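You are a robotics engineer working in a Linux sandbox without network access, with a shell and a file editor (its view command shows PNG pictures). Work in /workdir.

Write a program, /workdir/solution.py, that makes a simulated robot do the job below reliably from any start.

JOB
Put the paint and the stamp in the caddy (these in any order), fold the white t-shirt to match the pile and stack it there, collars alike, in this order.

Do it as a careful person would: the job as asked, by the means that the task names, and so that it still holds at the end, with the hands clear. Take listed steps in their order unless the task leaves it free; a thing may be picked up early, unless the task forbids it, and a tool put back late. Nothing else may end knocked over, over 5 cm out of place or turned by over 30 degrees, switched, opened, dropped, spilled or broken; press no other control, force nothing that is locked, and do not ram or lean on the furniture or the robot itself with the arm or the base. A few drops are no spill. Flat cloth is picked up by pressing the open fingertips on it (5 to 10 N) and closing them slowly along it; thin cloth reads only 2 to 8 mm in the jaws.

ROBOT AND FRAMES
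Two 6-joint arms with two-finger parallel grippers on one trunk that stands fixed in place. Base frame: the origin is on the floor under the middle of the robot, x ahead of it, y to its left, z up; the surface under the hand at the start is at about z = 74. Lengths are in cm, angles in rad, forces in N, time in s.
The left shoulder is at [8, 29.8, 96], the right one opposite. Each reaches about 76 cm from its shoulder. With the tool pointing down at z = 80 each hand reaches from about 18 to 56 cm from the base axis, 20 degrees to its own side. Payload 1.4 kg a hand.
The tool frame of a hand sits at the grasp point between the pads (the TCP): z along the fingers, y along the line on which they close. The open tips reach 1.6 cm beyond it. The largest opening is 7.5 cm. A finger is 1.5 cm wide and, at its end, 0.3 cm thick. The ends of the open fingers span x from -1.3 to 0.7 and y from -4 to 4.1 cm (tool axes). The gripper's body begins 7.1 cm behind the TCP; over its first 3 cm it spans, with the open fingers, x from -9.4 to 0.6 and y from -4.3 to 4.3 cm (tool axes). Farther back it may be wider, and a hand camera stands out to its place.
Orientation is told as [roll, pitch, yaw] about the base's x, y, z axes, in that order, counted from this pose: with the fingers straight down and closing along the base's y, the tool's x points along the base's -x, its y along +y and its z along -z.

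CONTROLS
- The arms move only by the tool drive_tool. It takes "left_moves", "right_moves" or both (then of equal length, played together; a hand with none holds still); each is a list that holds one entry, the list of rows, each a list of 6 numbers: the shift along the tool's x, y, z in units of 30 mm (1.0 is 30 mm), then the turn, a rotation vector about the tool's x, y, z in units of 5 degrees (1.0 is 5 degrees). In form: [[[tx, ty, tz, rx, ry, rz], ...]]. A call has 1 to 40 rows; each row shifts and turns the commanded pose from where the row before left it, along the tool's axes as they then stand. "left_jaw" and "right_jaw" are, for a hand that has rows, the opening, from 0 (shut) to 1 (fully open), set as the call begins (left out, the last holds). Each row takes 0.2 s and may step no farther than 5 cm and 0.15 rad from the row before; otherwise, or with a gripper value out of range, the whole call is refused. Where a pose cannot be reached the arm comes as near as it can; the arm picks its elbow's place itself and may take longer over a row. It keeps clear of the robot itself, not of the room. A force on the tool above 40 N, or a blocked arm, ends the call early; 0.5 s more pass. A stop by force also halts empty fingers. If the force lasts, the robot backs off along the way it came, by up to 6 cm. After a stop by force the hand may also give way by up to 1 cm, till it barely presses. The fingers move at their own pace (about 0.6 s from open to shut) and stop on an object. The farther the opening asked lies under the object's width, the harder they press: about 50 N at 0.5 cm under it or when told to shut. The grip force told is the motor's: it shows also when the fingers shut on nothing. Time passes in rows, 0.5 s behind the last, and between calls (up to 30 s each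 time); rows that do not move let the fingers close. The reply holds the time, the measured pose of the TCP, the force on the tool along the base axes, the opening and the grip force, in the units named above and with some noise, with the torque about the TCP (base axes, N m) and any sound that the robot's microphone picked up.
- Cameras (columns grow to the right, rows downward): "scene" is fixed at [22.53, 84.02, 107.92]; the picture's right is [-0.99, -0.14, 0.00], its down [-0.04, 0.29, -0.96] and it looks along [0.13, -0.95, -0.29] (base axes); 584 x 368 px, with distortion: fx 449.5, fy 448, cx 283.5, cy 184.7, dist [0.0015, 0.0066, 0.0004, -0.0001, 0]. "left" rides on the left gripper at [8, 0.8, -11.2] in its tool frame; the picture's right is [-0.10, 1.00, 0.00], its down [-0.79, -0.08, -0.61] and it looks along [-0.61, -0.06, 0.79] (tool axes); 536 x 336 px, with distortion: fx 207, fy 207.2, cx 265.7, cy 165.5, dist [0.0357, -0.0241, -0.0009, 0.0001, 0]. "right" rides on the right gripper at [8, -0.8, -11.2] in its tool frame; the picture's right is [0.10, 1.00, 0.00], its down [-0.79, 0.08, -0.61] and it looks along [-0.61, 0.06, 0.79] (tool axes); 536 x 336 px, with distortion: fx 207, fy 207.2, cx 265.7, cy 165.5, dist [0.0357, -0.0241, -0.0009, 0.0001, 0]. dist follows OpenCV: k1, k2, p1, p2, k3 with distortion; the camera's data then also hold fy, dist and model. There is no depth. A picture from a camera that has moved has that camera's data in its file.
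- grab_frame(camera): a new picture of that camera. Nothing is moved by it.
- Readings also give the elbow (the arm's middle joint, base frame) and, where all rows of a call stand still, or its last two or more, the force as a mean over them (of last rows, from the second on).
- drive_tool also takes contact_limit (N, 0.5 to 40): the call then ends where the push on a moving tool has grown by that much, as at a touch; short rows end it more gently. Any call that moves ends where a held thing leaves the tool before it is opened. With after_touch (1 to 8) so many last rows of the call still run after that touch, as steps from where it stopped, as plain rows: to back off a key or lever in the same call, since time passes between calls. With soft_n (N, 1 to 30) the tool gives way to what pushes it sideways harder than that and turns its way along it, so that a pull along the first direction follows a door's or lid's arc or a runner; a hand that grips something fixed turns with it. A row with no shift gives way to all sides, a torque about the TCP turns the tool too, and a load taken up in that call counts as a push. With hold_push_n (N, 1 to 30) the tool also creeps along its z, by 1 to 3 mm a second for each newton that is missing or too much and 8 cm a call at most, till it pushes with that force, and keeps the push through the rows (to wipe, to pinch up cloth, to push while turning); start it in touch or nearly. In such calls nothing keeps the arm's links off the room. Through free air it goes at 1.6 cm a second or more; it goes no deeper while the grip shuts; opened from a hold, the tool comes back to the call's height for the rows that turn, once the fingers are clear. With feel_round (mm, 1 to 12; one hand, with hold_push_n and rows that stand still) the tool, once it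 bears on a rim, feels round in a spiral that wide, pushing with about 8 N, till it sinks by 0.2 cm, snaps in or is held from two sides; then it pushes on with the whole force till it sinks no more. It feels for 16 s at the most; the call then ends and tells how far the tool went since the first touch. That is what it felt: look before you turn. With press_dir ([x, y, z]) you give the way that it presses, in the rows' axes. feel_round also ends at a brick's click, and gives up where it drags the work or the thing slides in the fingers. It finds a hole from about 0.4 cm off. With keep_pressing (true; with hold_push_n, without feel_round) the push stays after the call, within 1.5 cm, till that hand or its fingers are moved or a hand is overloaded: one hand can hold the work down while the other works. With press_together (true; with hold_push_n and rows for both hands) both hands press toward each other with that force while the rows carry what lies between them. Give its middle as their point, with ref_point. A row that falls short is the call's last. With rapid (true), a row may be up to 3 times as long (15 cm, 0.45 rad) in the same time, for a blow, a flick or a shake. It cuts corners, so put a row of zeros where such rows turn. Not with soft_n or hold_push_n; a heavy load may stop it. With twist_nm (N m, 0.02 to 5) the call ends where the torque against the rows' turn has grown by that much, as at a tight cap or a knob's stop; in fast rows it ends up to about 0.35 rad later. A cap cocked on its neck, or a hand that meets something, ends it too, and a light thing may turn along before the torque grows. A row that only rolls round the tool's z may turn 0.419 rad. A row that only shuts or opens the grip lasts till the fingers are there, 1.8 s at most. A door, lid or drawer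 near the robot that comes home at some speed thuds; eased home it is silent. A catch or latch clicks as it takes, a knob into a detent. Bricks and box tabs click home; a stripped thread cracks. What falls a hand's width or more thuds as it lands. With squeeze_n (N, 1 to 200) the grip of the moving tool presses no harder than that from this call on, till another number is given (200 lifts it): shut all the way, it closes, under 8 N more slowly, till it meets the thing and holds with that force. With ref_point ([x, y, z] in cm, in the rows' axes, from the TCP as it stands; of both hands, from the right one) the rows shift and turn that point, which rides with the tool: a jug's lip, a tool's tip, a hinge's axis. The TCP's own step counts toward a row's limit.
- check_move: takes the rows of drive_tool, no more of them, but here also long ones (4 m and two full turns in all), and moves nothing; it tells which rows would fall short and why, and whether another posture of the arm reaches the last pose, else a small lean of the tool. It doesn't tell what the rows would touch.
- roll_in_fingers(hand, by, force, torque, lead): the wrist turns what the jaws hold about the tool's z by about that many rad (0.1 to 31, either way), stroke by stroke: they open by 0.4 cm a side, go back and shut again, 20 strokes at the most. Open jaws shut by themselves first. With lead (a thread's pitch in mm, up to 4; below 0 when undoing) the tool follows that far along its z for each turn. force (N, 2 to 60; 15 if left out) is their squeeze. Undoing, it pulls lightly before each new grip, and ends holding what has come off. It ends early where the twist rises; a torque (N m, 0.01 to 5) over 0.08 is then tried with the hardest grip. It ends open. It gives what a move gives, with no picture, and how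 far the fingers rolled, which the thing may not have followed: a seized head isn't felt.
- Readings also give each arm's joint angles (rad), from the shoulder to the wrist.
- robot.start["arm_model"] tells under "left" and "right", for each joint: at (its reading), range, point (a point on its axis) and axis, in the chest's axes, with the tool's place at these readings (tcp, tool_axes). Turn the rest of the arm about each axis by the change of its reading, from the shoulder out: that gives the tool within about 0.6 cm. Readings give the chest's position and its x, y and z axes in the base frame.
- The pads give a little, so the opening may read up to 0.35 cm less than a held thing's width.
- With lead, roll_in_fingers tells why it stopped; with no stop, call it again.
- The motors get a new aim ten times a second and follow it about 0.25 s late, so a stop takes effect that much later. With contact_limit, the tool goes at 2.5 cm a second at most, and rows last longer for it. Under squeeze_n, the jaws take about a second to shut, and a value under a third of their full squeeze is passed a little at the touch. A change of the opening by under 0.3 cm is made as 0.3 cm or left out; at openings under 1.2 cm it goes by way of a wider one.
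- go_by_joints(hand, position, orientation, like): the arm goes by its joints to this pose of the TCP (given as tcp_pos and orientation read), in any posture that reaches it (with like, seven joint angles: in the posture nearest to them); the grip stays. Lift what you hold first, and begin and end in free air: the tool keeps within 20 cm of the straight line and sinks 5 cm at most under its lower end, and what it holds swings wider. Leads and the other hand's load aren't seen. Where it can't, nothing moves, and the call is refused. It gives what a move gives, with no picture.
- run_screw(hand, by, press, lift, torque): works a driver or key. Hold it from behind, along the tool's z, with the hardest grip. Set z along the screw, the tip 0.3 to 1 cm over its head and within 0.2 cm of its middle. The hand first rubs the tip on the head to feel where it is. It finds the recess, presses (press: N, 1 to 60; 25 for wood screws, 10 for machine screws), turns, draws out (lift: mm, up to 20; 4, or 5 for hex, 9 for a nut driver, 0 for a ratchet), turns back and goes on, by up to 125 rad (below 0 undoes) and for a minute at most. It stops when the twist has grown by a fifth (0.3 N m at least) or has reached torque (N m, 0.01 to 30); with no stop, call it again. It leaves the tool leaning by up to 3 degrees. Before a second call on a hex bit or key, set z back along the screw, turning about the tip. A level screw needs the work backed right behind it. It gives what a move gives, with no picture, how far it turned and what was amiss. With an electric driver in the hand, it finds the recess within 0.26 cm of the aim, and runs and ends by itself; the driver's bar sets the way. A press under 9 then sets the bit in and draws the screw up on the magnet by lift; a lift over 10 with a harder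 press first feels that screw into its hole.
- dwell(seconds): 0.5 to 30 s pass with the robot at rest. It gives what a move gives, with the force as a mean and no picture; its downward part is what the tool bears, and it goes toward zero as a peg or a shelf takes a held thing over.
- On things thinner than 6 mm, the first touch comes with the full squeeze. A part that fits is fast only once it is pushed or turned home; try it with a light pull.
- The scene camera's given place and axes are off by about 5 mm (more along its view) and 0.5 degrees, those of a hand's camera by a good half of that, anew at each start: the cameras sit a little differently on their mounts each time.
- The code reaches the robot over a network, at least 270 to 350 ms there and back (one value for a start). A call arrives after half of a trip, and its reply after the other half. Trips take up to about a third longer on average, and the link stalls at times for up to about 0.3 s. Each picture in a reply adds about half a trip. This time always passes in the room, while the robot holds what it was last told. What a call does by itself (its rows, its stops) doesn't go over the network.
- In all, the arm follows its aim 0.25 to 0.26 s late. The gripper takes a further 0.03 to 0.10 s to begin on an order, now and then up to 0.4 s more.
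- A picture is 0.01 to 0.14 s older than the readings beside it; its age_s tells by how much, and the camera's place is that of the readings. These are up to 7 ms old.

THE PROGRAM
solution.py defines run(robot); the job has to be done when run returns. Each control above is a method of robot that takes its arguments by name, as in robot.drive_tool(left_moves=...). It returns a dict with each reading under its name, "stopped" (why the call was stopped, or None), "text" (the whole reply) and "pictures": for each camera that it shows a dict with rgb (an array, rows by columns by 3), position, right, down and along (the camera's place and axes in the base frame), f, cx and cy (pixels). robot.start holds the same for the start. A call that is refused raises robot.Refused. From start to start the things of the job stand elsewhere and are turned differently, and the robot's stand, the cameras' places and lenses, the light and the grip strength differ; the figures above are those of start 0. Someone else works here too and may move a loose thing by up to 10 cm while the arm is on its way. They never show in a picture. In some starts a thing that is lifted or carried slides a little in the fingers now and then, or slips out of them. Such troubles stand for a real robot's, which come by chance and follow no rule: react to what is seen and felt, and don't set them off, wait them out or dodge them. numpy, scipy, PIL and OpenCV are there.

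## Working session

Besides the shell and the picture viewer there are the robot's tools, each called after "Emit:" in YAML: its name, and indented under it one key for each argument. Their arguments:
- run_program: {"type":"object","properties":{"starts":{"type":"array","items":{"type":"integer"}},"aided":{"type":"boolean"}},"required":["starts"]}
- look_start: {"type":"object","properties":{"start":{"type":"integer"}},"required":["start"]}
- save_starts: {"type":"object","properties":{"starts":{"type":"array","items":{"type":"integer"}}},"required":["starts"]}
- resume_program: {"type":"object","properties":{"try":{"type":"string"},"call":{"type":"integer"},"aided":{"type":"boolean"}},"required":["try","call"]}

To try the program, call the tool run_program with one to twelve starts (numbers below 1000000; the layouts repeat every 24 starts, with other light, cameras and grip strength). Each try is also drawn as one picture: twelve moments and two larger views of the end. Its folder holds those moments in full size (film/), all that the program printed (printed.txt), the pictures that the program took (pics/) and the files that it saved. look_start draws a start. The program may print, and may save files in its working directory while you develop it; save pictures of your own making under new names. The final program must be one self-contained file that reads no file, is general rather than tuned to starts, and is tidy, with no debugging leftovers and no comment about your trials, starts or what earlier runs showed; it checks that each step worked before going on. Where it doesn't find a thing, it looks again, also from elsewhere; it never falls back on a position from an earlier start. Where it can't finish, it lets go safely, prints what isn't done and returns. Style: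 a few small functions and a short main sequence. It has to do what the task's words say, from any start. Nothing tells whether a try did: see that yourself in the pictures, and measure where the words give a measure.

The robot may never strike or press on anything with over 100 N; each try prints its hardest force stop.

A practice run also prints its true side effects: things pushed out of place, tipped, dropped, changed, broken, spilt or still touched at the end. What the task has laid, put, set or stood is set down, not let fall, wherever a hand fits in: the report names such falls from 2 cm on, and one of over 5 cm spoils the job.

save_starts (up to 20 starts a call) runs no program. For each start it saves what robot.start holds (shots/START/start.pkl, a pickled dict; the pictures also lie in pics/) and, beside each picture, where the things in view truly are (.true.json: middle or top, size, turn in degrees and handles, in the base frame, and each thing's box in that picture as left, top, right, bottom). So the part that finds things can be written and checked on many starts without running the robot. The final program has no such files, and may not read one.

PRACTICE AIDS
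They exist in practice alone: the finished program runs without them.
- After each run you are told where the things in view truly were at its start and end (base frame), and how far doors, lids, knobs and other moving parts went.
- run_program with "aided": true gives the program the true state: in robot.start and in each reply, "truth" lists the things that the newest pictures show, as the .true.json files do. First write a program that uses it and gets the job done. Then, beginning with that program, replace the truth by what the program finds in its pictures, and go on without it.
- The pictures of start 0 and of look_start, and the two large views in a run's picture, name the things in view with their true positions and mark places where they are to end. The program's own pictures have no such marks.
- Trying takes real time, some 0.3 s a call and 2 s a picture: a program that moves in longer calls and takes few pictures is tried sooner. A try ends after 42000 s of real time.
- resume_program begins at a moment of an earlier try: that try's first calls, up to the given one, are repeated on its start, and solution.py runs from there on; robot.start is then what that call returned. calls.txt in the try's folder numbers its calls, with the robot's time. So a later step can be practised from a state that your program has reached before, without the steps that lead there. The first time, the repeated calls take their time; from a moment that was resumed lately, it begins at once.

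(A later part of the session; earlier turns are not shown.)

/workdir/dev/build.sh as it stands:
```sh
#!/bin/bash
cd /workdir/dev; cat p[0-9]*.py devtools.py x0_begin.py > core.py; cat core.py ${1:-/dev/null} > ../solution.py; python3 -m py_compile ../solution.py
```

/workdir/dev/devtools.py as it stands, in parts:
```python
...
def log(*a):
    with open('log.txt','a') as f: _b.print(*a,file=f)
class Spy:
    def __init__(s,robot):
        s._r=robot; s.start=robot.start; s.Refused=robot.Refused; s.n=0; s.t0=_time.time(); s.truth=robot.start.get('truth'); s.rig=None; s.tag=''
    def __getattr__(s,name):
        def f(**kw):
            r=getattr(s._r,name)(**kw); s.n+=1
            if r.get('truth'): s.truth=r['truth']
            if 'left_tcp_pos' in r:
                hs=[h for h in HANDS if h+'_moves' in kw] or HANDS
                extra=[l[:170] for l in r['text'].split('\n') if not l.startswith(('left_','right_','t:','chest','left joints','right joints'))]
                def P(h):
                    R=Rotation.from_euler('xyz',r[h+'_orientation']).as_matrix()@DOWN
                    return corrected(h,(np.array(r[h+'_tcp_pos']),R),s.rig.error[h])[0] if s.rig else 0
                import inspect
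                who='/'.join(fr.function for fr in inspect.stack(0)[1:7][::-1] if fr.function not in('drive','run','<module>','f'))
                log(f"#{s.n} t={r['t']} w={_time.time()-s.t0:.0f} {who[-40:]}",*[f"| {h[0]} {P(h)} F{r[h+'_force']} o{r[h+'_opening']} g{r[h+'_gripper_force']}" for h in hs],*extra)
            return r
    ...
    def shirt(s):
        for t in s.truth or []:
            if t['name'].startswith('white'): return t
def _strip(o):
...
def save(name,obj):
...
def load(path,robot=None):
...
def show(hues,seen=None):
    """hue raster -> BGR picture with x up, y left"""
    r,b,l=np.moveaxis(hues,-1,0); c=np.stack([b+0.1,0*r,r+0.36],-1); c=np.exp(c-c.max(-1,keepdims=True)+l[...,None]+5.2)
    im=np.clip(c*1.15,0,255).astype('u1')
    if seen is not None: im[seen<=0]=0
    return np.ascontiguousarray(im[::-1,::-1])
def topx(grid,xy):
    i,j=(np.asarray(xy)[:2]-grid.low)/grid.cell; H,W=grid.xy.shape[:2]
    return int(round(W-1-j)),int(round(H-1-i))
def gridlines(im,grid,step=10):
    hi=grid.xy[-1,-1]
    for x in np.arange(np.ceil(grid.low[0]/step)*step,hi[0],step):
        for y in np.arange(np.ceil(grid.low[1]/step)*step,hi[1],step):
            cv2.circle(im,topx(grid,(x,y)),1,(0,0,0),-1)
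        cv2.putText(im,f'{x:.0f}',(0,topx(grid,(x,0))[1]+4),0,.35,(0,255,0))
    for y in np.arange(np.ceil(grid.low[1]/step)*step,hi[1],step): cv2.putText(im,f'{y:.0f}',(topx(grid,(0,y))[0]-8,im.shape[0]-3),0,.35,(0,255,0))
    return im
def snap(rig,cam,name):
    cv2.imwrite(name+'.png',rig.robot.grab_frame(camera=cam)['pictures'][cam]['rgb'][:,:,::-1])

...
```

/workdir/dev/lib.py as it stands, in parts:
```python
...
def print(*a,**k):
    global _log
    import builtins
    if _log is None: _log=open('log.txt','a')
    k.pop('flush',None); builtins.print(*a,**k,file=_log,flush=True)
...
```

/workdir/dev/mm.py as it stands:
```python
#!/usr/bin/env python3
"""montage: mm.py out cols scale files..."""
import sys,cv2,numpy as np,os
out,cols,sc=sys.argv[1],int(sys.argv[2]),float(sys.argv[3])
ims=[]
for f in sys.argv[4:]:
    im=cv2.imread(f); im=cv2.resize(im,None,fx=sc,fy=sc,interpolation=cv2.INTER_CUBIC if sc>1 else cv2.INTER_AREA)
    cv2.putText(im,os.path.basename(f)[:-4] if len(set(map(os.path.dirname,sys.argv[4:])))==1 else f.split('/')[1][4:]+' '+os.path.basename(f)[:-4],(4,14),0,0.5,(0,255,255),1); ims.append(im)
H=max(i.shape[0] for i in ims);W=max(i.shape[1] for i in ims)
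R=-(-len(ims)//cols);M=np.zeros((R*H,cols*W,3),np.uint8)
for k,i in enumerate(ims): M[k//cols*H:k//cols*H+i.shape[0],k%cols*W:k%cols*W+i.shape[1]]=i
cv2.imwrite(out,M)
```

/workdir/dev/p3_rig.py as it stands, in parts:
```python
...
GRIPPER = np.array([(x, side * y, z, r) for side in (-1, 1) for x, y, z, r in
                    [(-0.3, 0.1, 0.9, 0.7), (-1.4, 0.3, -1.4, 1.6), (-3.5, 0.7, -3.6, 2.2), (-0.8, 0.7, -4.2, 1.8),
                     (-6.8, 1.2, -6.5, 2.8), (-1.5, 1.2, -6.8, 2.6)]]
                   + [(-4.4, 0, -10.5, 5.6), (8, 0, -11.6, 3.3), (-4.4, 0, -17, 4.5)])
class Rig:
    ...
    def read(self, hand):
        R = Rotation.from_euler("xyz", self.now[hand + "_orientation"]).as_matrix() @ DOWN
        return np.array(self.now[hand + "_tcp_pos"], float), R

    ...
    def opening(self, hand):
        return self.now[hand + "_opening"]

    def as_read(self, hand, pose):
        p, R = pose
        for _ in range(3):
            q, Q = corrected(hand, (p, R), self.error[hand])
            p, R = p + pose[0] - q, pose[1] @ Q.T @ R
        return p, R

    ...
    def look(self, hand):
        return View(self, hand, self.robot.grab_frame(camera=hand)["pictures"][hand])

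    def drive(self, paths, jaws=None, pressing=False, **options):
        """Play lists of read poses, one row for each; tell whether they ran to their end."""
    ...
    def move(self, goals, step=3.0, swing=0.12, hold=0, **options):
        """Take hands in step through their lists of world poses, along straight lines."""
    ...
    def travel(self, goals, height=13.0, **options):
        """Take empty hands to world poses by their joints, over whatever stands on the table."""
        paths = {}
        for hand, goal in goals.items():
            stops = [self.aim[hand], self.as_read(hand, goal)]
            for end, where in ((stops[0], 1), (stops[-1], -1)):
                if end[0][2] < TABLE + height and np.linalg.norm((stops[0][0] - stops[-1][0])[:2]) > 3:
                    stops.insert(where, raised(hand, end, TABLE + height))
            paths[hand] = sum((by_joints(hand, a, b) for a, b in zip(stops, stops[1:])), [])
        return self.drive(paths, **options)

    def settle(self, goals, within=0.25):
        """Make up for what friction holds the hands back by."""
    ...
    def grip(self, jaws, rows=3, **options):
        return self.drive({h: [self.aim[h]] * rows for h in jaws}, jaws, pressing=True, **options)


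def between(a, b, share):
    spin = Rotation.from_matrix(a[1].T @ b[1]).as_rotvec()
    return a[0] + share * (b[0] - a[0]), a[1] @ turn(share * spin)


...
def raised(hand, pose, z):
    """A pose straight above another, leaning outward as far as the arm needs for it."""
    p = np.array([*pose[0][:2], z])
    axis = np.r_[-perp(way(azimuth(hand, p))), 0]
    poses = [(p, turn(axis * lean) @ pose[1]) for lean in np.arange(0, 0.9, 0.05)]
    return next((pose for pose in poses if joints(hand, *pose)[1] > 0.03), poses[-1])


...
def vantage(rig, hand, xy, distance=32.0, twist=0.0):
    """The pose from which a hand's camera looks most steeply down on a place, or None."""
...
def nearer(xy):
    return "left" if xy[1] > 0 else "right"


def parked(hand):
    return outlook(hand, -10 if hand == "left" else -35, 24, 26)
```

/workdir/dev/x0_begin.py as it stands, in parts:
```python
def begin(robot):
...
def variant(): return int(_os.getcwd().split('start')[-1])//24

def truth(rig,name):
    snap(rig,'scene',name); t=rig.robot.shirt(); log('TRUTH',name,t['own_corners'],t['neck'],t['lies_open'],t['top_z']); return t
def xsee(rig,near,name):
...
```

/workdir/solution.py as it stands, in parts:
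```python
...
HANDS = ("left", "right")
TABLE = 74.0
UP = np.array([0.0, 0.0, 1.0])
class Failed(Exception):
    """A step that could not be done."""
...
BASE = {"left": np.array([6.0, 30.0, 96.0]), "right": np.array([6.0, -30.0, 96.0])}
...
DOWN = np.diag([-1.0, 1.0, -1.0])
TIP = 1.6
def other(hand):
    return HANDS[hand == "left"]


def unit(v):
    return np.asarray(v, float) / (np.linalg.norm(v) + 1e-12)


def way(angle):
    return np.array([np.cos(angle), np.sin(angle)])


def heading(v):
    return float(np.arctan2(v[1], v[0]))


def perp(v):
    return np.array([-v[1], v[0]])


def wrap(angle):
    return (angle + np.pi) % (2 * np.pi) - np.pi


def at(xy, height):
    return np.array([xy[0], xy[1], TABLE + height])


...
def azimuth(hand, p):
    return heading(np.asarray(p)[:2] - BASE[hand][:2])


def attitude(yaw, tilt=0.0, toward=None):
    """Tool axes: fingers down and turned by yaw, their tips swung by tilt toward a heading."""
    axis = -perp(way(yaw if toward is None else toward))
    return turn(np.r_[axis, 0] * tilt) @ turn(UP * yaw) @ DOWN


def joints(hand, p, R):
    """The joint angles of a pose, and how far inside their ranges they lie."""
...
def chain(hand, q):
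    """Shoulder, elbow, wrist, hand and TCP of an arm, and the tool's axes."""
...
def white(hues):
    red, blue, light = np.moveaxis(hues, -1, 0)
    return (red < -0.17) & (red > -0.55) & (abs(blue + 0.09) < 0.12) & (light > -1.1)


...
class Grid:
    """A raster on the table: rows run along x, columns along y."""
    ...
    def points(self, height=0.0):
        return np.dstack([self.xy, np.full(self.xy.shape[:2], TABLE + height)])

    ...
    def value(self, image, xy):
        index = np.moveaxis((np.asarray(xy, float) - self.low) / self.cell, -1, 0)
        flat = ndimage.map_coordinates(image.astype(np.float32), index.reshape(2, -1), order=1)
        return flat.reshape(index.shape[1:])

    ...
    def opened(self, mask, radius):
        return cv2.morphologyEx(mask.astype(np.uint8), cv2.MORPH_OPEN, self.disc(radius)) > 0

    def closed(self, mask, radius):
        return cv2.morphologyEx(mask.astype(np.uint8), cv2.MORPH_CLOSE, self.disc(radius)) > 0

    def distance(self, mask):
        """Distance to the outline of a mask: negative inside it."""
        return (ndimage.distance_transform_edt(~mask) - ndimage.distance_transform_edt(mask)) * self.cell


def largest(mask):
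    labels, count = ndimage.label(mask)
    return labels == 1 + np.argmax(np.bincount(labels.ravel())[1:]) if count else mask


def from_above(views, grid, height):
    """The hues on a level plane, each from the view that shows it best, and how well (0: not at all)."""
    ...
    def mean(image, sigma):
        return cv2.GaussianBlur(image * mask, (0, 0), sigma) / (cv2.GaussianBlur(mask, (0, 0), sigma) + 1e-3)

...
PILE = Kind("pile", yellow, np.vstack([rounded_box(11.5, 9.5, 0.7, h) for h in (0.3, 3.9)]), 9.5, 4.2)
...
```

View /workdir/dev/v.png

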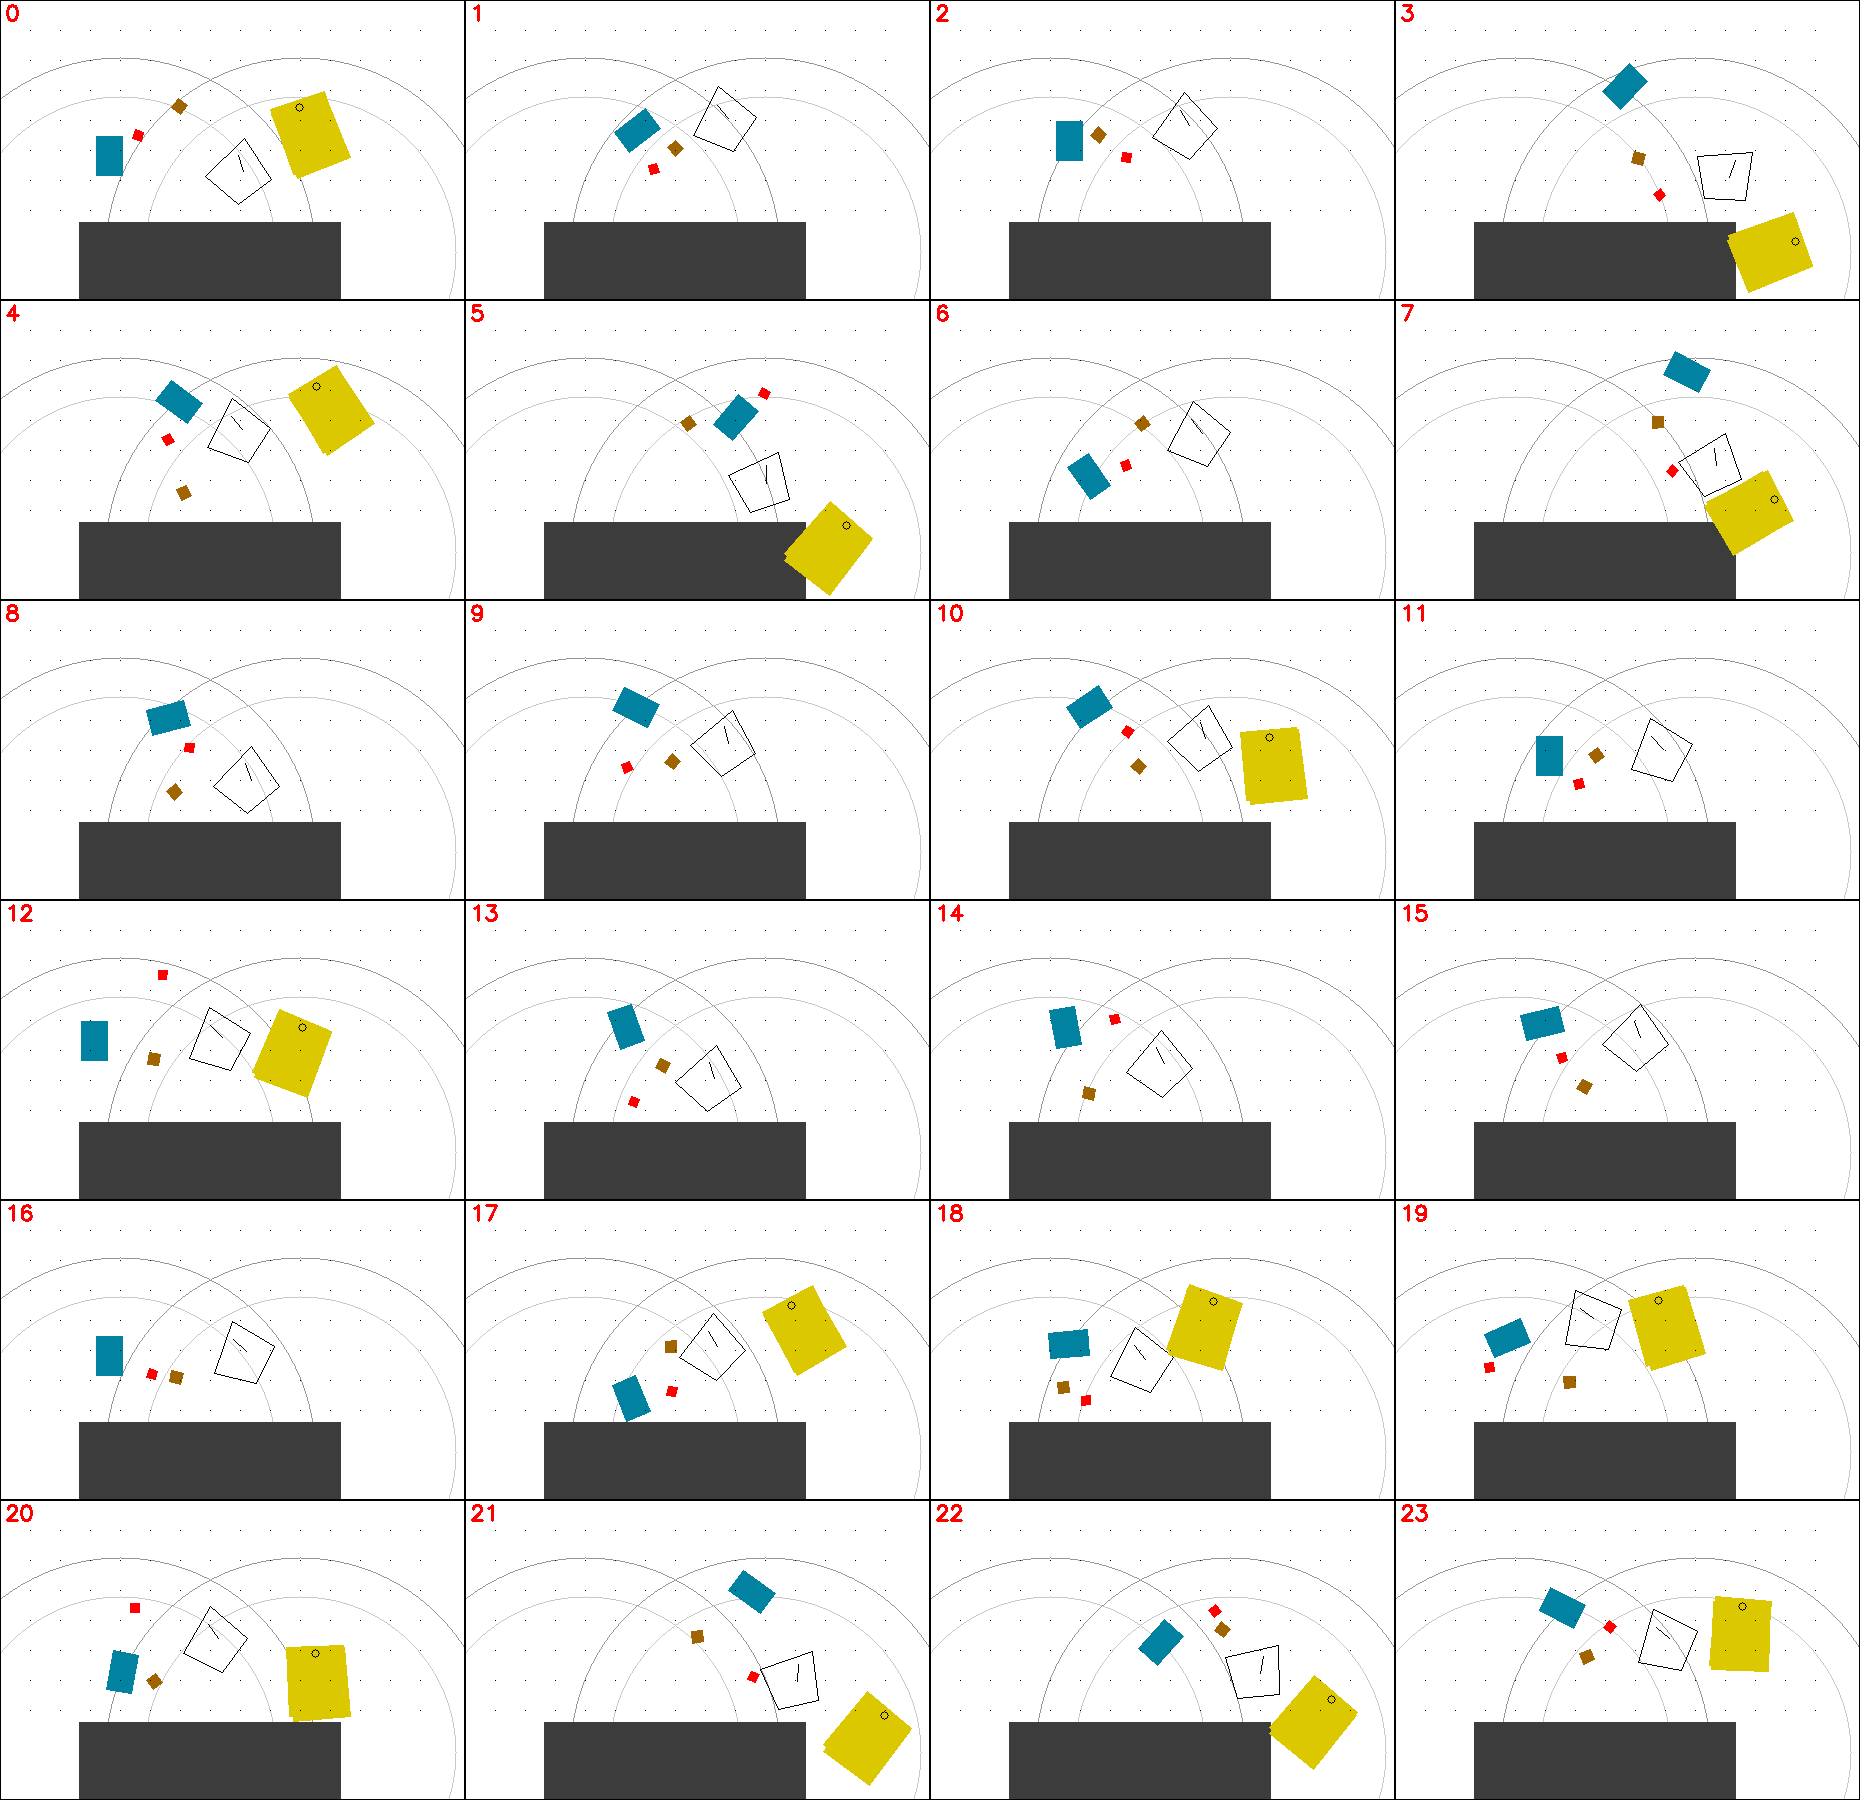

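```bash
cd /workdir/dev; python3 - <<'E'
import re
s=open('mm.py').read()
s=s.replace("ims=[]\nfor f in sys.argv[4:]:\n","ims=[]\nif os.path.exists(out): os.remove(out)\nfor f in sys.argv[4:]:\n    if not os.path.exists(f): continue\n")
open('mm.py','w').write(s)
s=open('p3_rig.py').read()
s=s.replace('''        return self.drive(paths, **options)

    def settle''','''        if len(paths) == 2:
            orders = [paths] + [{h: paths[h], other(h): [self.aim[other(h)]] * len(paths[h]) + paths[other(h)]} for h in HANDS]
            paths = max(orders, key=lambda order: min(5.0, *[apart({h: path[min(k, len(path) - 1)] for h, path in order.items()})
                                                             for k in range(max(map(len, order.values())))]))
        return self.drive(paths, **options)

    def settle''')
s=s.replace('''def between(a, b, share):''','''def apart(poses):
    """The gap between the two arms."""
    balls = []
    for hand, (p, R) in poses.items():
        links = chain(hand, joints(hand, p, R)[0])[0]
        arm = np.column_stack([np.linspace(links[:2], links[1:3], 5).reshape(-1, 3), np.full(10, 4.0)])
        balls.append(np.vstack([arm, np.column_stack([p + GRIPPER[:, :3] @ R.T, GRIPPER[:, 3]])]))
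    a, b = balls
    return (np.linalg.norm(a[:, None, :3] - b[:, :3], axis=-1) - a[:, 3:] - b[:, 3]).min()


def between(a, b, share):''')
open('p3_rig.py','w').write(s)
E
cat > p7_cloth.py <<'E'


# ---------------------------------------------------------------- handling cloth

STIFFNESS = np.array([9000.0, 9000.0, 3000.0])


class Missed(Exception):
    """A hand did not get where it was to go, or has no cloth in it."""


def tips_at(xy, height, R):
    """The pose that has the lowest point of the shut fingertips at a height over a place."""
    return at(xy, height + 0.8 * abs(R[2, 0])) - R @ [-0.3, 0, TIP], R


def tips(rig, hand):
    p, R = rig.pose(hand)
    return p + R @ [-0.3, 0, TIP] - (TABLE + 0.8 * abs(R[2, 0])) * UP


def pressed(hand, pose, force):
    """The aim at which the soft joints push straight down with a force at a read pose."""
    q = joints(hand, *pose)[0]
    links, R = chain(hand, q)
    levers = (pose[0] - links[:3])[:, :2] @ way(q[0])
    bent, bent_axes = chain(hand, q + np.r_[0, force * levers / STIFFNESS, 0, 0])
    return pose[0] + bent[-1] - links[-1], bent_axes @ R.T @ pose[1]


def pinch_attitude(rig, hand, xy, yaw, leeway=0.0, height=0.0):
    """Worth and tool axes of a pinch with level fingertips that shut across a heading, give or take a leeway."""
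    best = -np.inf, None
    for off in np.linspace(-leeway, leeway, 1 + 2 * int(leeway / 0.25)):
        for turned in (yaw + off, yaw + off + np.pi):
            twist = abs(wrap(turned - azimuth(hand, xy)))
            for tilt in np.arange(-0.24, 0.8, 0.12) if twist < 2.1 else []:
                R = attitude(turned, tilt)
                room = min(rig.room(hand, tips_at(xy, height + h, R)) for h in (0, 5))
                worth = min(room, 0.12) - 0.01 * twist - 0.03 * abs(off) - 0.05 * abs(tilt - 0.3)
                best = max(best, (worth, R), key=lambda pair: pair[0])
    return best


def expect(rig, places, within):
    for hand, place in places.items():
        if np.linalg.norm(tips(rig, hand) - place) > within:
            raise Missed(f"the {hand} hand fell short")


def pinch(rig, spots, width=3.5, force=6.0, height=0.0):
    """Press open fingertips on cloth, shut them and lift a little; spots hold a place and tool axes for each hand."""
    above = {h: tips_at(xy, height + 6, R) for h, (xy, R) in spots.items()}
    idle = {h: parked(h) for h in HANDS if h not in spots and not holding(rig, h)}
    rig.travel(above | idle, jaws={h: width for h in spots})
    expect(rig, {h: [*xy, height + 6] for h, (xy, R) in spots.items()}, 2.5)
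    rig.move({h: [tips_at(xy, height + 2, R)] for h, (xy, R) in spots.items()}, step=2.5)
    touch = {h: rig.as_read(h, tips_at(xy, height, R)) for h, (xy, R) in spots.items()}
    rig.drive({h: [between(rig.aim[h], p, 0.5), p] + [pressed(h, p, force * k / 3) for k in (1, 2, 3)]
               for h, p in touch.items()}, pressing=True)
    rig.grip({h: 0 for h in spots}, rows=1)
    rig.move({h: [tips_at(xy, height + 2.5, R)] for h, (xy, R) in spots.items()}, step=1.2)
    if not all(holding(rig, h) for h in spots):
        raise Missed("a pinch is empty")


def holding(rig, hand):
    return 0.1 < rig.opening(hand) < 2.4


def twist_of(hand, pose):
    """How far a tool is turned about its own axis from its arm's heading."""
    across = perp(way(azimuth(hand, pose[0]))) @ (pose[1] @ DOWN)[:2]
    return float(np.arctan2(across[0], across[1]))


def carrying_pose(rig, hand, point, twist, lean):
    """The pose with the fingertips at a point (x, y, height), leaning outward as wished if it can."""
    bearing, tilts = azimuth(hand, point), np.arange(-0.4, 1.9, 0.08)
    poses = [tips_at(point, point[2], attitude(bearing + twist, tilt, bearing)) for tilt in tilts]
    worth = [min(rig.room(hand, pose, 0), 0.1) - 0.02 * abs(tilt - lean) for tilt, pose in zip(tilts, poses)]
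    return poses[int(np.argmax(worth))]


def sweep(rig, paths, yaws=None, lean=0.3, step=3.5, within=5.0, **options):
    """Carry what the hands hold along paths of (x, y, height), in step; yaws are those at the end."""
    paths = {h: np.vstack([tips(rig, h), path]) for h, path in paths.items()}
    lengths = np.max([np.linalg.norm(np.diff(path, axis=0), axis=1) for path in paths.values()], 0)
    marks = np.r_[0, np.cumsum(lengths)]
    stops = np.concatenate([np.linspace(a, b, 2 + int((b - a) / 12))[1:] for a, b in zip(marks, marks[1:])])
    goals = {}
    for hand, path in paths.items():
        first = twist_of(hand, rig.pose(hand))
        last = np.clip(wrap(yaws[hand] - azimuth(hand, path[-1])) if yaws else first, -1.8, 1.8)
        goals[hand] = [carrying_pose(rig, hand, [np.interp(s, marks, c) for c in path.T],
                                     first + (last - first) * s / marks[-1], lean) for s in stops]
    rig.move(goals, step=step, swing=0.14, **options)
    expect(rig, {h: path[-1] for h, path in paths.items()}, within)
    if not all(holding(rig, h) for h in paths):
        raise Missed("the cloth has slipped out")


def let_go(rig, hands, width=3.5):
    rig.grip({h: width for h in hands}, rows=1)
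    rig.move({h: [raised(h, rig.pose(h), rig.pose(h)[0][2] + 8)] for h in hands})


# ---------------------------------------------------------------- seeing the shirt

class Sight:
    """The shirt from above."""

    def __init__(self, rig, views, near, height=0.5):
        self.views, self.grid = views, Grid(np.array(near[:2]) - 42, np.array(near[:2]) + 42, 0.25)
        self.hues, self.seen = from_above(views, self.grid, height)
        self.on_table = rig.table.grid.value(rig.table.inside, self.grid.xy) > 0.3
        cloth = self.grid.opened(white(self.hues) & (self.seen > 0) & self.on_table, 0.5)
        self.mask = ndimage.binary_fill_holes(largest(self.grid.closed(cloth, 0.75)))
        self.cells = self.grid.xy[self.mask]
        self.area = len(self.cells) * self.grid.cell ** 2
        self.middle = self.cells.mean(0) if self.area else np.array(near[:2])

    def blind_spot(self):
        """The middle of the largest patch on or beside the shirt that no picture shows well."""
        blind = (self.grid.distance(self.mask) < 2) & (self.seen < 0.011) & self.on_table & (self.grid.xy[..., 0] > 18)
        blind = largest(blind)
        return self.grid.xy[blind].mean(0) if blind.sum() * self.grid.cell ** 2 > 3 else None

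    def corner(self, direction, near=None, inset=1.9):
        """Where to pinch the corner that sticks out farthest in a direction, and the heading in which it points."""
        cells = self.cells if near is None else self.cells[np.linalg.norm(self.cells - near, axis=1) < 8]
        if not len(cells):
            raise Missed("no cloth where it was expected")
        tip = cells[cells @ direction > (cells @ direction).max() - 0.3].mean(0)
        outward = unit(tip - self.cells[np.linalg.norm(self.cells - tip, axis=1) < 4.5].mean(0))
        return tip - inset * outward, heading(outward)


def see_shirt(rig, near, height=0.5):
    """Take pictures until the whole shirt has been seen."""
    views, spot = [], near
    for twist in (0.0, 0.0, 0.7, -0.7, 0.0, 1.2, -1.2):
        hand = nearer(spot)
        pose = vantage(rig, hand, spot, 36, twist)
        if pose is not None:
            rig.travel({hand: pose, other(hand): parked(other(hand))}, jaws={hand: 7.5})
            views.append(rig.look(hand))
        sight = Sight(rig, views, near, height)
        spot = sight.blind_spot()
        if spot is None:
            break
    return sight
E
cat > p8_plan.py <<'E'


# ---------------------------------------------------------------- choosing where to work

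class Site:
    """A frame on the table, or an array of them."""

    def __init__(self, origin, angle):
        self.origin, self.angle = np.asarray(origin, float), angle
        self.ahead = np.stack([np.cos(angle), np.sin(angle)], -1)
        self.aside = self.ahead[..., ::-1] * [-1, 1]

    def __call__(self, ahead, aside):
        return self.origin + ahead * self.ahead + aside * self.aside

    def local(self, xy):
        return np.stack([(xy - self.origin) @ self.ahead, (xy - self.origin) @ self.aside], -1)


def off_shelf(xy):
    x, y = xy[..., 0] - 16, abs(xy[..., 1]) - 43.5
    return np.hypot(np.maximum(x, 0), np.maximum(y, 0)) + np.minimum(np.maximum(x, y), 0)


class Space:
    """By how many cm places on the table are free, or within the reach of a hand."""

    def __init__(self, rig):
        self.grid, self.inside = rig.table.grid, rig.table.inside
        posts = np.vstack(list(rig.obstacles.values()))
        self.clear = (np.linalg.norm(self.grid.xy[..., None, :] - posts[:, :2], axis=-1) - posts[:, 2]).min(-1)
        self.open = np.minimum.reduce([self.inside, self.clear - 1, off_shelf(self.grid.xy) - 2])

    def free(self, xy):
        return self.grid.value(self.open + 30, xy) - 30

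    def reach(self, hand, xy, height=0.0):
        radius = np.linalg.norm(xy - BASE[hand][:2], axis=-1)
        margins = [np.interp(height, [0, 8, 45, 60], [64, 72, 71, 61]) - radius, radius - 18, off_shelf(xy) - 7]
        return np.minimum.reduce(margins + [self.grid.value(self.clear, xy) - 5] * (height < 12))

    def uncrossed(self, places):
        """How much wider the two arms stay apart than they must, seen from above."""
        left, right = ([BASE[h][:2] + share * (places[h] - BASE[h][:2]) for share in (0.4, 0.6, 0.8, 1)] for h in HANDS)
        return np.min([np.linalg.norm(a - b, axis=-1) for a in left for b in right], 0) - 17

    def both_reach(self, a, b):
        """The margin of a pinch at two places at once, by whichever hands do it better."""
        return np.max([np.min([self.reach("left", p), self.reach("right", q), self.uncrossed({"left": p, "right": q})], 0)
                       for p, q in ((a, b), (b, a))], 0)

    def best(self, margins):
        """The site that leaves the widest margins, and the least of them."""
        x, y, angle = np.meshgrid(np.arange(10, 78, 2.0), np.arange(-74, 56, 2.0), np.arange(36) * np.pi / 18)
        sites = Site(np.column_stack([x.ravel(), y.ravel()]), angle.ravel())
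        margins = np.array(margins(sites))
        k = np.argmin(np.exp(-np.clip(margins, -60, 60) / 2.5).sum(0))
        return Site(sites.origin[k], sites.angle[k]), margins[:, k].min()
E
cat > e6.py <<'E'

# template: (along from hem, across)
HALF=np.array([(0,16.5),(13,16.5),(26,16.5),(24,22.5),(33,25),(38,16.5),(41,6)])
OUTLINE=np.vstack([HALF,HALF[::-1]*[1,-1]])
CORNER={'h':(0,16.5),'H':(0,-16.5),'s':(33,-25),'S':(33,25)}
def hung(a,b):
    """template points as (distance below the held line, along the line from its middle toward a)"""
    a,b=np.array(CORNER[a],float),np.array(CORNER[b],float); u=unit(a-b); m=(a+b)/2
    f=lambda p: np.stack([abs((np.asarray(p)-m)@perp(u)),(np.asarray(p)-m)@u],-1)
    return f
def trail(rig,hand,run=36):
    sp=Space(rig); pk=other(hand)
    def margins(s):
        return [sp.reach(hand,s(0,0),56),sp.reach(hand,s(run,0),56-run)]+[sp.reach(pk,s(a,0))-3 for a in(2,12)]+[sp.free(s(a,b)) for a,b in((-3,0),(10,10),(10,-10),(run,8),(run,-8))]+[sp.uncrossed({hand:s(run,0),pk:s(a,0)}) for a in(4,12)]
    site,m=sp.best(margins); log('trail',hand,site.origin,site.angle,m)
    p=tips(rig,hand)
    sweep(rig,{hand:[(*(p[:2]+site(0,0))/2,45),(*site(0,0),57)]},{hand:azimuth(hand,site(0,0))})
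    snap(rig,'scene',f's{rig.robot.n}')
    sweep(rig,{hand:[(*site(8,0),50),(*site(run,0),57-run)]})
    me=tips(rig,hand); views=[]; near=site(8,0)
    for k in range(3):
        poses=[p for tw in(0,.6,-.6,1.2,-1.2) for d in(32,) for p in[vantage(rig,pk,near,d,tw)] if p is not None]
        pose=max(poses,key=lambda p:min(6,apart({pk:p,hand:rig.pose(hand)})))
        rig.travel({pk:pose},jaws={pk:7.5}); views.append(rig.look(pk))
        sh=Sight(rig,views,near); xy,yaw=sh.corner(-site.ahead)
        if np.linalg.norm(xy-near)<7: break
        near=xy
    length=np.linalg.norm(xy-me[:2])+me[2]
    t=draw(rig,sh,f'o{rig.robot.n}',[(xy,yaw)]); log('LENGTH',length,'tip',xy,'hand',me)
    pinch(rig,{pk:(xy,pinch_attitude(rig,pk,xy,yaw,1.0)[1])})
    return length
def draw(rig,sh,name,spots=()):
    g=sh.grid; im=gridlines(show(sh.hues,sh.seen),g); t=rig.robot.shirt()
    if t:
        for k,p in enumerate(t['own_corners']+[t['neck']]): cv2.putText(im,'hHsSn'[k],np.array(topx(g,p))+[-3,3],0,.35,(255,0,0))
        log('TRUTH',name,t['own_corners'],t['neck'],t['lies_open'],t['top_z'],'area',sh.area,{k:v for k,v in t.items() if k not in('name','centre','corners','top_z','own_corners','lies_open','neck','box')})
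    for xy,yaw in spots: cv2.line(im,topx(g,xy+1.75*perp(way(yaw))),topx(g,xy-1.75*perp(way(yaw))),(0,0,255),1)
    cv2.imwrite(name+'.png',im); save(name,(rig,sh.views,t)); return t
def spread(rig,f,nominal,length,nxt=None,left_side=None):
    """f maps template->(below, along toward the left hand's corner)"""
    sp=Space(rig); best=None
    for sg in (1,-1) if left_side is None else (left_side,):
        P=lambda s,p: s(-f(p)[0],sg*f(p)[1])
        def margins(s):
            ends=lambda d:{'left':s(-d,sg*nominal/2),'right':s(-d,-sg*nominal/2)}
            m=[sp.reach(h,xy,z) for d,z in((length+6,length+3),(0,0)) for h,xy in ends(d).items()]+[sp.uncrossed(ends(d)) for d in(0,length+6)]
            m+=[sp.free(P(s,p)) for p in OUTLINE]+[sp.free(P(s,(20,0)))]+[sp.free(s(-length-5,b)) for b in(-10,10)]
            if nxt: m+=[sp.both_reach(*[P(s,CORNER[c]) for c in nxt])]
            else: m+=[np.maximum(*[sp.reach(h,P(s,c)) for h in HANDS]) for c in CORNER.values()]+[sp.reach('right',P(s,(19,0)))-10]
            return m
        site,m=sp.best(margins)
        if best is None or m>best[0]: best=m,site,sg
    m,site,sg=best; log('spread',site.origin,site.angle,sg,m)
    pair=lambda gap,*pts:{h:[(*site(-d,k*sg*gap/2),z) for d,z in pts] for h,k in zip(HANDS,(1,-1))}
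    a,b=tips(rig,'left'),tips(rig,'right'); gap=max(min(np.linalg.norm(a-b),nominal-4),nominal-9)
    top=(length+6,length+4)
    yaws={}
    for h,k in zip(HANDS,(1,-1)):
        y=heading(site.ahead+k*sg*site.aside); yaws[h]=y+np.pi*(abs(wrap(y-azimuth(h,site(0,k*sg*gap/2))))>np.pi/2)
    goal=pair(gap,top)
    sweep(rig,{h:[(*(0.75*tips(rig,h)[:2]+0.25*np.array(goal[h][0][:2])),max(tips(rig,h)[2],length*0.7)),goal[h][0]] for h in HANDS},yaws,within=9)
    while True:
        got=np.linalg.norm(tips(rig,'left')-tips(rig,'right')); log('gap',gap,got)
        if gap-got>2.6 or gap>nominal+8: break
        gap+=3.5; sweep(rig,pair(gap,top),pressing=True,within=9)
    snap(rig,'scene',f's{rig.robot.n}'); t=rig.robot.shirt(); log('HUNG',t and (t['own_corners'],t['neck']))
    sweep(rig,pair(got+0.5,(length-4,length-6),(5,3),(0,1.0)),yaws,pressing=True)
    let_go(rig,HANDS)
    return site(-length/2,0)
def take_two(rig,sh,spots):
    sp=Space(rig)
    order=max((spots,spots[::-1]),key=lambda o:min(sp.reach('left',o[0][0]),sp.reach('right',o[1][0]),sp.uncrossed({'left':o[0][0],'right':o[1][0]})))
    pinch(rig,{h:(xy,pinch_attitude(rig,h,xy,yaw,1.0)[1]) for h,(xy,yaw,*_) in zip(HANDS,order)})
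    return order
def named(t): return {k:np.array(p[:2]) for k,p in zip('hHsSn',t['own_corners']+[t['neck']])}
def unfold(rig,c,V):
    sh=see_shirt(rig,c); t=draw(rig,sh,'o0')
    ex=unit(named(t)['n']-t['centre'][:2])
    xy,yaw=sh.corner([unit(ex-0.4*perp(ex)),perp(ex),-ex][V%3])
    hand='left' if V%2 else 'right'
    if Space(rig).reach(hand,xy)<3: hand=other(hand)
    pinch(rig,{hand:(xy,pinch_attitude(rig,hand,xy,yaw,1.0)[1])})
    for k in range(3):
        if trail(rig,hand)>47: break
        if k<2: let_go(rig,[hand]); rig.travel({hand:parked(hand)}); hand=other(hand)
    snap(rig,'scene',f's{rig.robot.n}'); t=rig.robot.shirt()
    held=['hHsS'[int(np.argmin(np.linalg.norm(np.array(t['own_corners'])-[0,0,74]-tips(rig,h),axis=1)))] for h in HANDS]; log('HELD',held)
    if set(held) not in({'h','s'},{'H','S'},{'s','S'}): held=['h','s']
    if set(held)!={'s','S'}:
        c=spread(rig,hung(*held),49,31,'sS')
        sh=see_shirt(rig,c); C=named(rig.robot.shirt())
        spots=[sh.corner(unit(C[k]-sh.middle),C[k])+(k,) for k in 'sS']; draw(rig,sh,f'o{rig.robot.n}',[s[:2] for s in spots])
        held=[s[2] for s in take_two(rig,sh,spots)]
    c=spread(rig,hung(*held),45,34,'hH')
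    for k in range(2):
        sh=see_shirt(rig,c); C=named(rig.robot.shirt()); down=unit(C['h']+C['H']-C['s']-C['S'])
        spots=[sh.corner(unit(down+unit(C[k]-C[k.swapcase()])),C[k],1.5)+(k,) for k in 'hH']; draw(rig,sh,f'o{rig.robot.n}',[s[:2] for s in spots])
        held=[s[2] for s in take_two(rig,sh,spots)]
        c=spread(rig,hung(*held),29,39,None,1 if held[0]=='h' else -1)
        sh=see_shirt(rig,c); t=draw(rig,sh,f'o{rig.robot.n}')
        if t['lies_open']>0.8: return sh,t
    raise Failed('not open')
def turn_over(rig,edge,inward,dist,mode,rest=1.2,width=None,hands=HANDS):
    """edge point, unit inward, distance of the edge from the fold line"""
    inset,w,eff={'E1':(0.6,4.0,2.6),'E2':(2.2,3.2,3.8),'R':(1.3,3.2,2.0)}[mode]; w=width or w
    xy=edge+inset*inward; yaw=heading(inward)+(0 if mode=='R' else np.pi/2); d=dist-eff
    goal=edge+(dist+d-0.8)*inward; sp=Space(rig)
    hand=max(hands,key=lambda h:min(sp.reach(h,xy),sp.reach(h,goal)+3,12)+20*pinch_attitude(rig,h,xy,yaw)[0])
    worth,R=pinch_attitude(rig,hand,xy,yaw,0.3); log('turn_over',mode,hand,xy,goal,worth)
    pinch(rig,{hand:(xy,R)},w)
    top=min(0.6*d+2,12)
    sweep(rig,{hand:[(*(xy+s*(goal-xy)),z) for s,z in((0.3,top),(0.7,top),(1,rest+1),(1,rest))]},{hand:heading(R[:,1])-np.pi/2},lean=0.15,step=2.5)
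    let_go(rig,[hand],3.0)
def fold(rig,sh,t,V,things):
    C=named(t); hem=(C['h']+C['H'])/2; site=Site(hem,heading((C['s']+C['S'])/2-hem)); L=site.local(sh.cells)
    lo=np.percentile(L[abs(L[:,1])<13,0],0.7); hi=L[:,0].max(); mid=L[(L[:,0]>lo+6)&(L[:,0]<lo+16),1]; mid=(mid.max()+mid.min())/2
    site=Site(site(0,mid),site.angle); log('frame',site.origin,site.angle,lo,hi,mid)
    mode=['E1','E2','R'][V//2%3]
    for sg in(1,-1):
        for part in (('sleeve','hem') if V%2==0 else ('hem','sleeve')):
            L=site.local(sh.cells)*[1,sg]
            band=L[L[:,0]>hi-20] if part=='sleeve' else L[abs(L[:,0]-lo-4)<1]
            e=band[band[:,1]>band[:,1].max()-(2 if part=='sleeve' else 0.3)]; a=e[:,0].mean(); b=band[abs(band[:,0]-a)<1,1].max()
            if b>10.5: turn_over(rig,site(a,sg*b),-sg*site.aside,b-9,mode)
            sh=see_shirt(rig,sh.middle); t=draw(rig,sh,f'f{rig.robot.n}')
    L=site.local(sh.cells); lo=L[abs(L[:,1])<2,0].min(); hi=L[:,0].max()
    m2=['E1','R'][V//6%2]
    turn_over(rig,site(lo,0),site.ahead,hi-21.5-lo,m2,2.2,7 if m2=='R' else 5)
    sh=see_shirt(rig,sh.middle,1.0); t=draw(rig,sh,f'f{rig.robot.n}')
    L=site.local(sh.cells); lo=L[abs(L[:,1])<4,0].min(); band=L[L[:,0]<lo+6,1]; xy=site(lo+1.0,(band.max()+band.min())/2)
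    pile=things[PILE]; tp=[x for x in rig.robot.piles if x['centre'][2]>76][0]; collar=np.radians(tp['yaw']+90); goal=Site(tp['centre'][:2],collar); hand='right'
    y0=min((site.angle+np.pi/2,site.angle-np.pi/2),key=lambda y:max(abs(wrap(y-azimuth(hand,xy))),abs(wrap(y+collar-site.angle-np.pi-azimuth(hand,goal(-11,0))))))
    R=max((attitude(y0,tl) for tl in np.arange(-.24,.5,.12)),key=lambda R:min(0.1,rig.room(hand,tips_at(xy,0,R),6))+0.05*R[2,2]*-1)
    log('crease',xy,y0,rig.room(hand,tips_at(xy,0,R),6))
    pinch(rig,{hand:(xy,R)},6.0,5.0)
    y1=y0+collar-site.angle-np.pi
    sweep(rig,{hand:[(*(xy+5*site.ahead),14),(*(xy+15*site.ahead),29)]},{hand:y0},lean=0)
    snap(rig,'scene',f's{rig.robot.n}')
    sweep(rig,{hand:[(*goal(13,0),29)]},{hand:y1},lean=0)
    snap(rig,'scene',f's{rig.robot.n}')
    sweep(rig,{hand:[(*goal(5,0),20),(*goal(-6,0),9),(*goal(-10,0),5.5)]},{hand:y1},lean=0,step=2)
    let_go(rig,[hand],5)
    rig.table.inside+=0
    sh=see_shirt(rig,goal.origin,5.0); t=draw(rig,sh,f'f{rig.robot.n}')
def run(robot):
    rig,things,c=begin(robot); V=variant()
    rig.obstacles.pop('shirt')
    try:
        for k in range(2):
            try: sh,t=unfold(rig,c,V+k); break
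            except Missed as e:
                log('MISSED',e); let_go(rig,HANDS); c=np.array(rig.robot.shirt()['centre'][:2]) if rig.robot.shirt() else c
        else: return
        fold(rig,sh,t,V,things)
    except Exception as e:
        import traceback; log(traceback.format_exc()); print('EXC',e)
E
python3 - <<'E'
s=open('/workdir/dev/devtools.py').read()
s=s.replace("            if r.get('truth'): s.truth=r['truth']\n","            if r.get('truth'):\n                s.truth=r['truth']; s.piles=[t for t in s.truth if 'yellow' in t['name'] and t['centre'][2]>76] or s.piles; s.last=next((t for t in s.truth if t['name'].startswith('white')),s.last)\n")
s=s.replace("s.rig=None; s.tag=''","s.rig=None; s.tag=''; s.piles=[]; s.last=None")
s=s.replace("""        for t in s.truth or []:
            if t['name'].startswith('white'): return t""","        return s.last")
s=s.replace("if fr.function not in('drive','run','<module>','f'))","if fr.function not in('drive','run','<module>','f','_run_code','_run_module_as_main'))")
open('/workdir/dev/devtools.py','w').write(s)
s=open('/workdir/dev/x0_begin.py').read()
s=s[:s.index('def truth(')]
open('/workdir/dev/x0_begin.py','w').write(s)
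E
./build.sh e6.py; cat > t1.py <<'E'
import sys,time; sys.path.insert(0,'/workdir')
import solution as S
from solution import *
rig,views,t=load('/workdir/runs/012_start136/o2.pkl')
print(rig.obstacles.keys())
class Stop(Exception): pass
def sw(*a,**k): raise Stop
S.sweep=sw; S.log=print
for f in (lambda:trail(rig,'left'),lambda:trail(rig,'right'),lambda:spread(rig,hung('h','s'),49,31,'sS'),lambda:spread(rig,hung('s','h'),49,31,'sS'),lambda:spread(rig,hung('s','S'),45,34,'hH'),lambda:spread(rig,hung('h','H'),29,39,None,1),lambda:spread(rig,hung('H','h'),29,39,None,-1)):
    t0=time.time()
    try: f()
    except Stop: print(time.time()-t0)
for h in HANDS:
    p=carrying_pose(rig,h,[45,0,30],1.0,0.3); print(twist_of(h,p))
t0=time.time(); print(pinch_attitude(rig,'left',np.array([50,0]),1.0,1.0),time.time()-t0)
E
python3 t1.py
```

```text
dict_keys(['pile', 'stamp', 'caddy', 'paint'])
trail left [ 36. -16.] 1.0471975511965976 6.870185856374171
0.23961734771728516
trail right [38. 12.] 5.061454830783556 6.9999999999999964
0.17182707786560059
spread [64.  0.] 0.0 1 3.708293346092411
0.5345437526702881
spread [64.  0.] 0.0 1 3.708293346092411
0.513404130935669
spread [28. -2.] 3.141592653589793 -1 4.6770809408971274
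0.5118603706359863
spread [68. -4.] 0.0 1 -0.9942305131770866
0.27736377716064453
spread [28. -2.] 3.141592653589793 -1 1.8333374355297138
0.27527546882629395
1.0046338521168334
1.0046338521168334
(np.float64(0.08974399096147213), array([[ 0.07,  1.  , -0.02],
       [ 0.93, -0.07, -0.35],
       [-0.35,  0.  , -0.94]])) 0.06654214859008789
```

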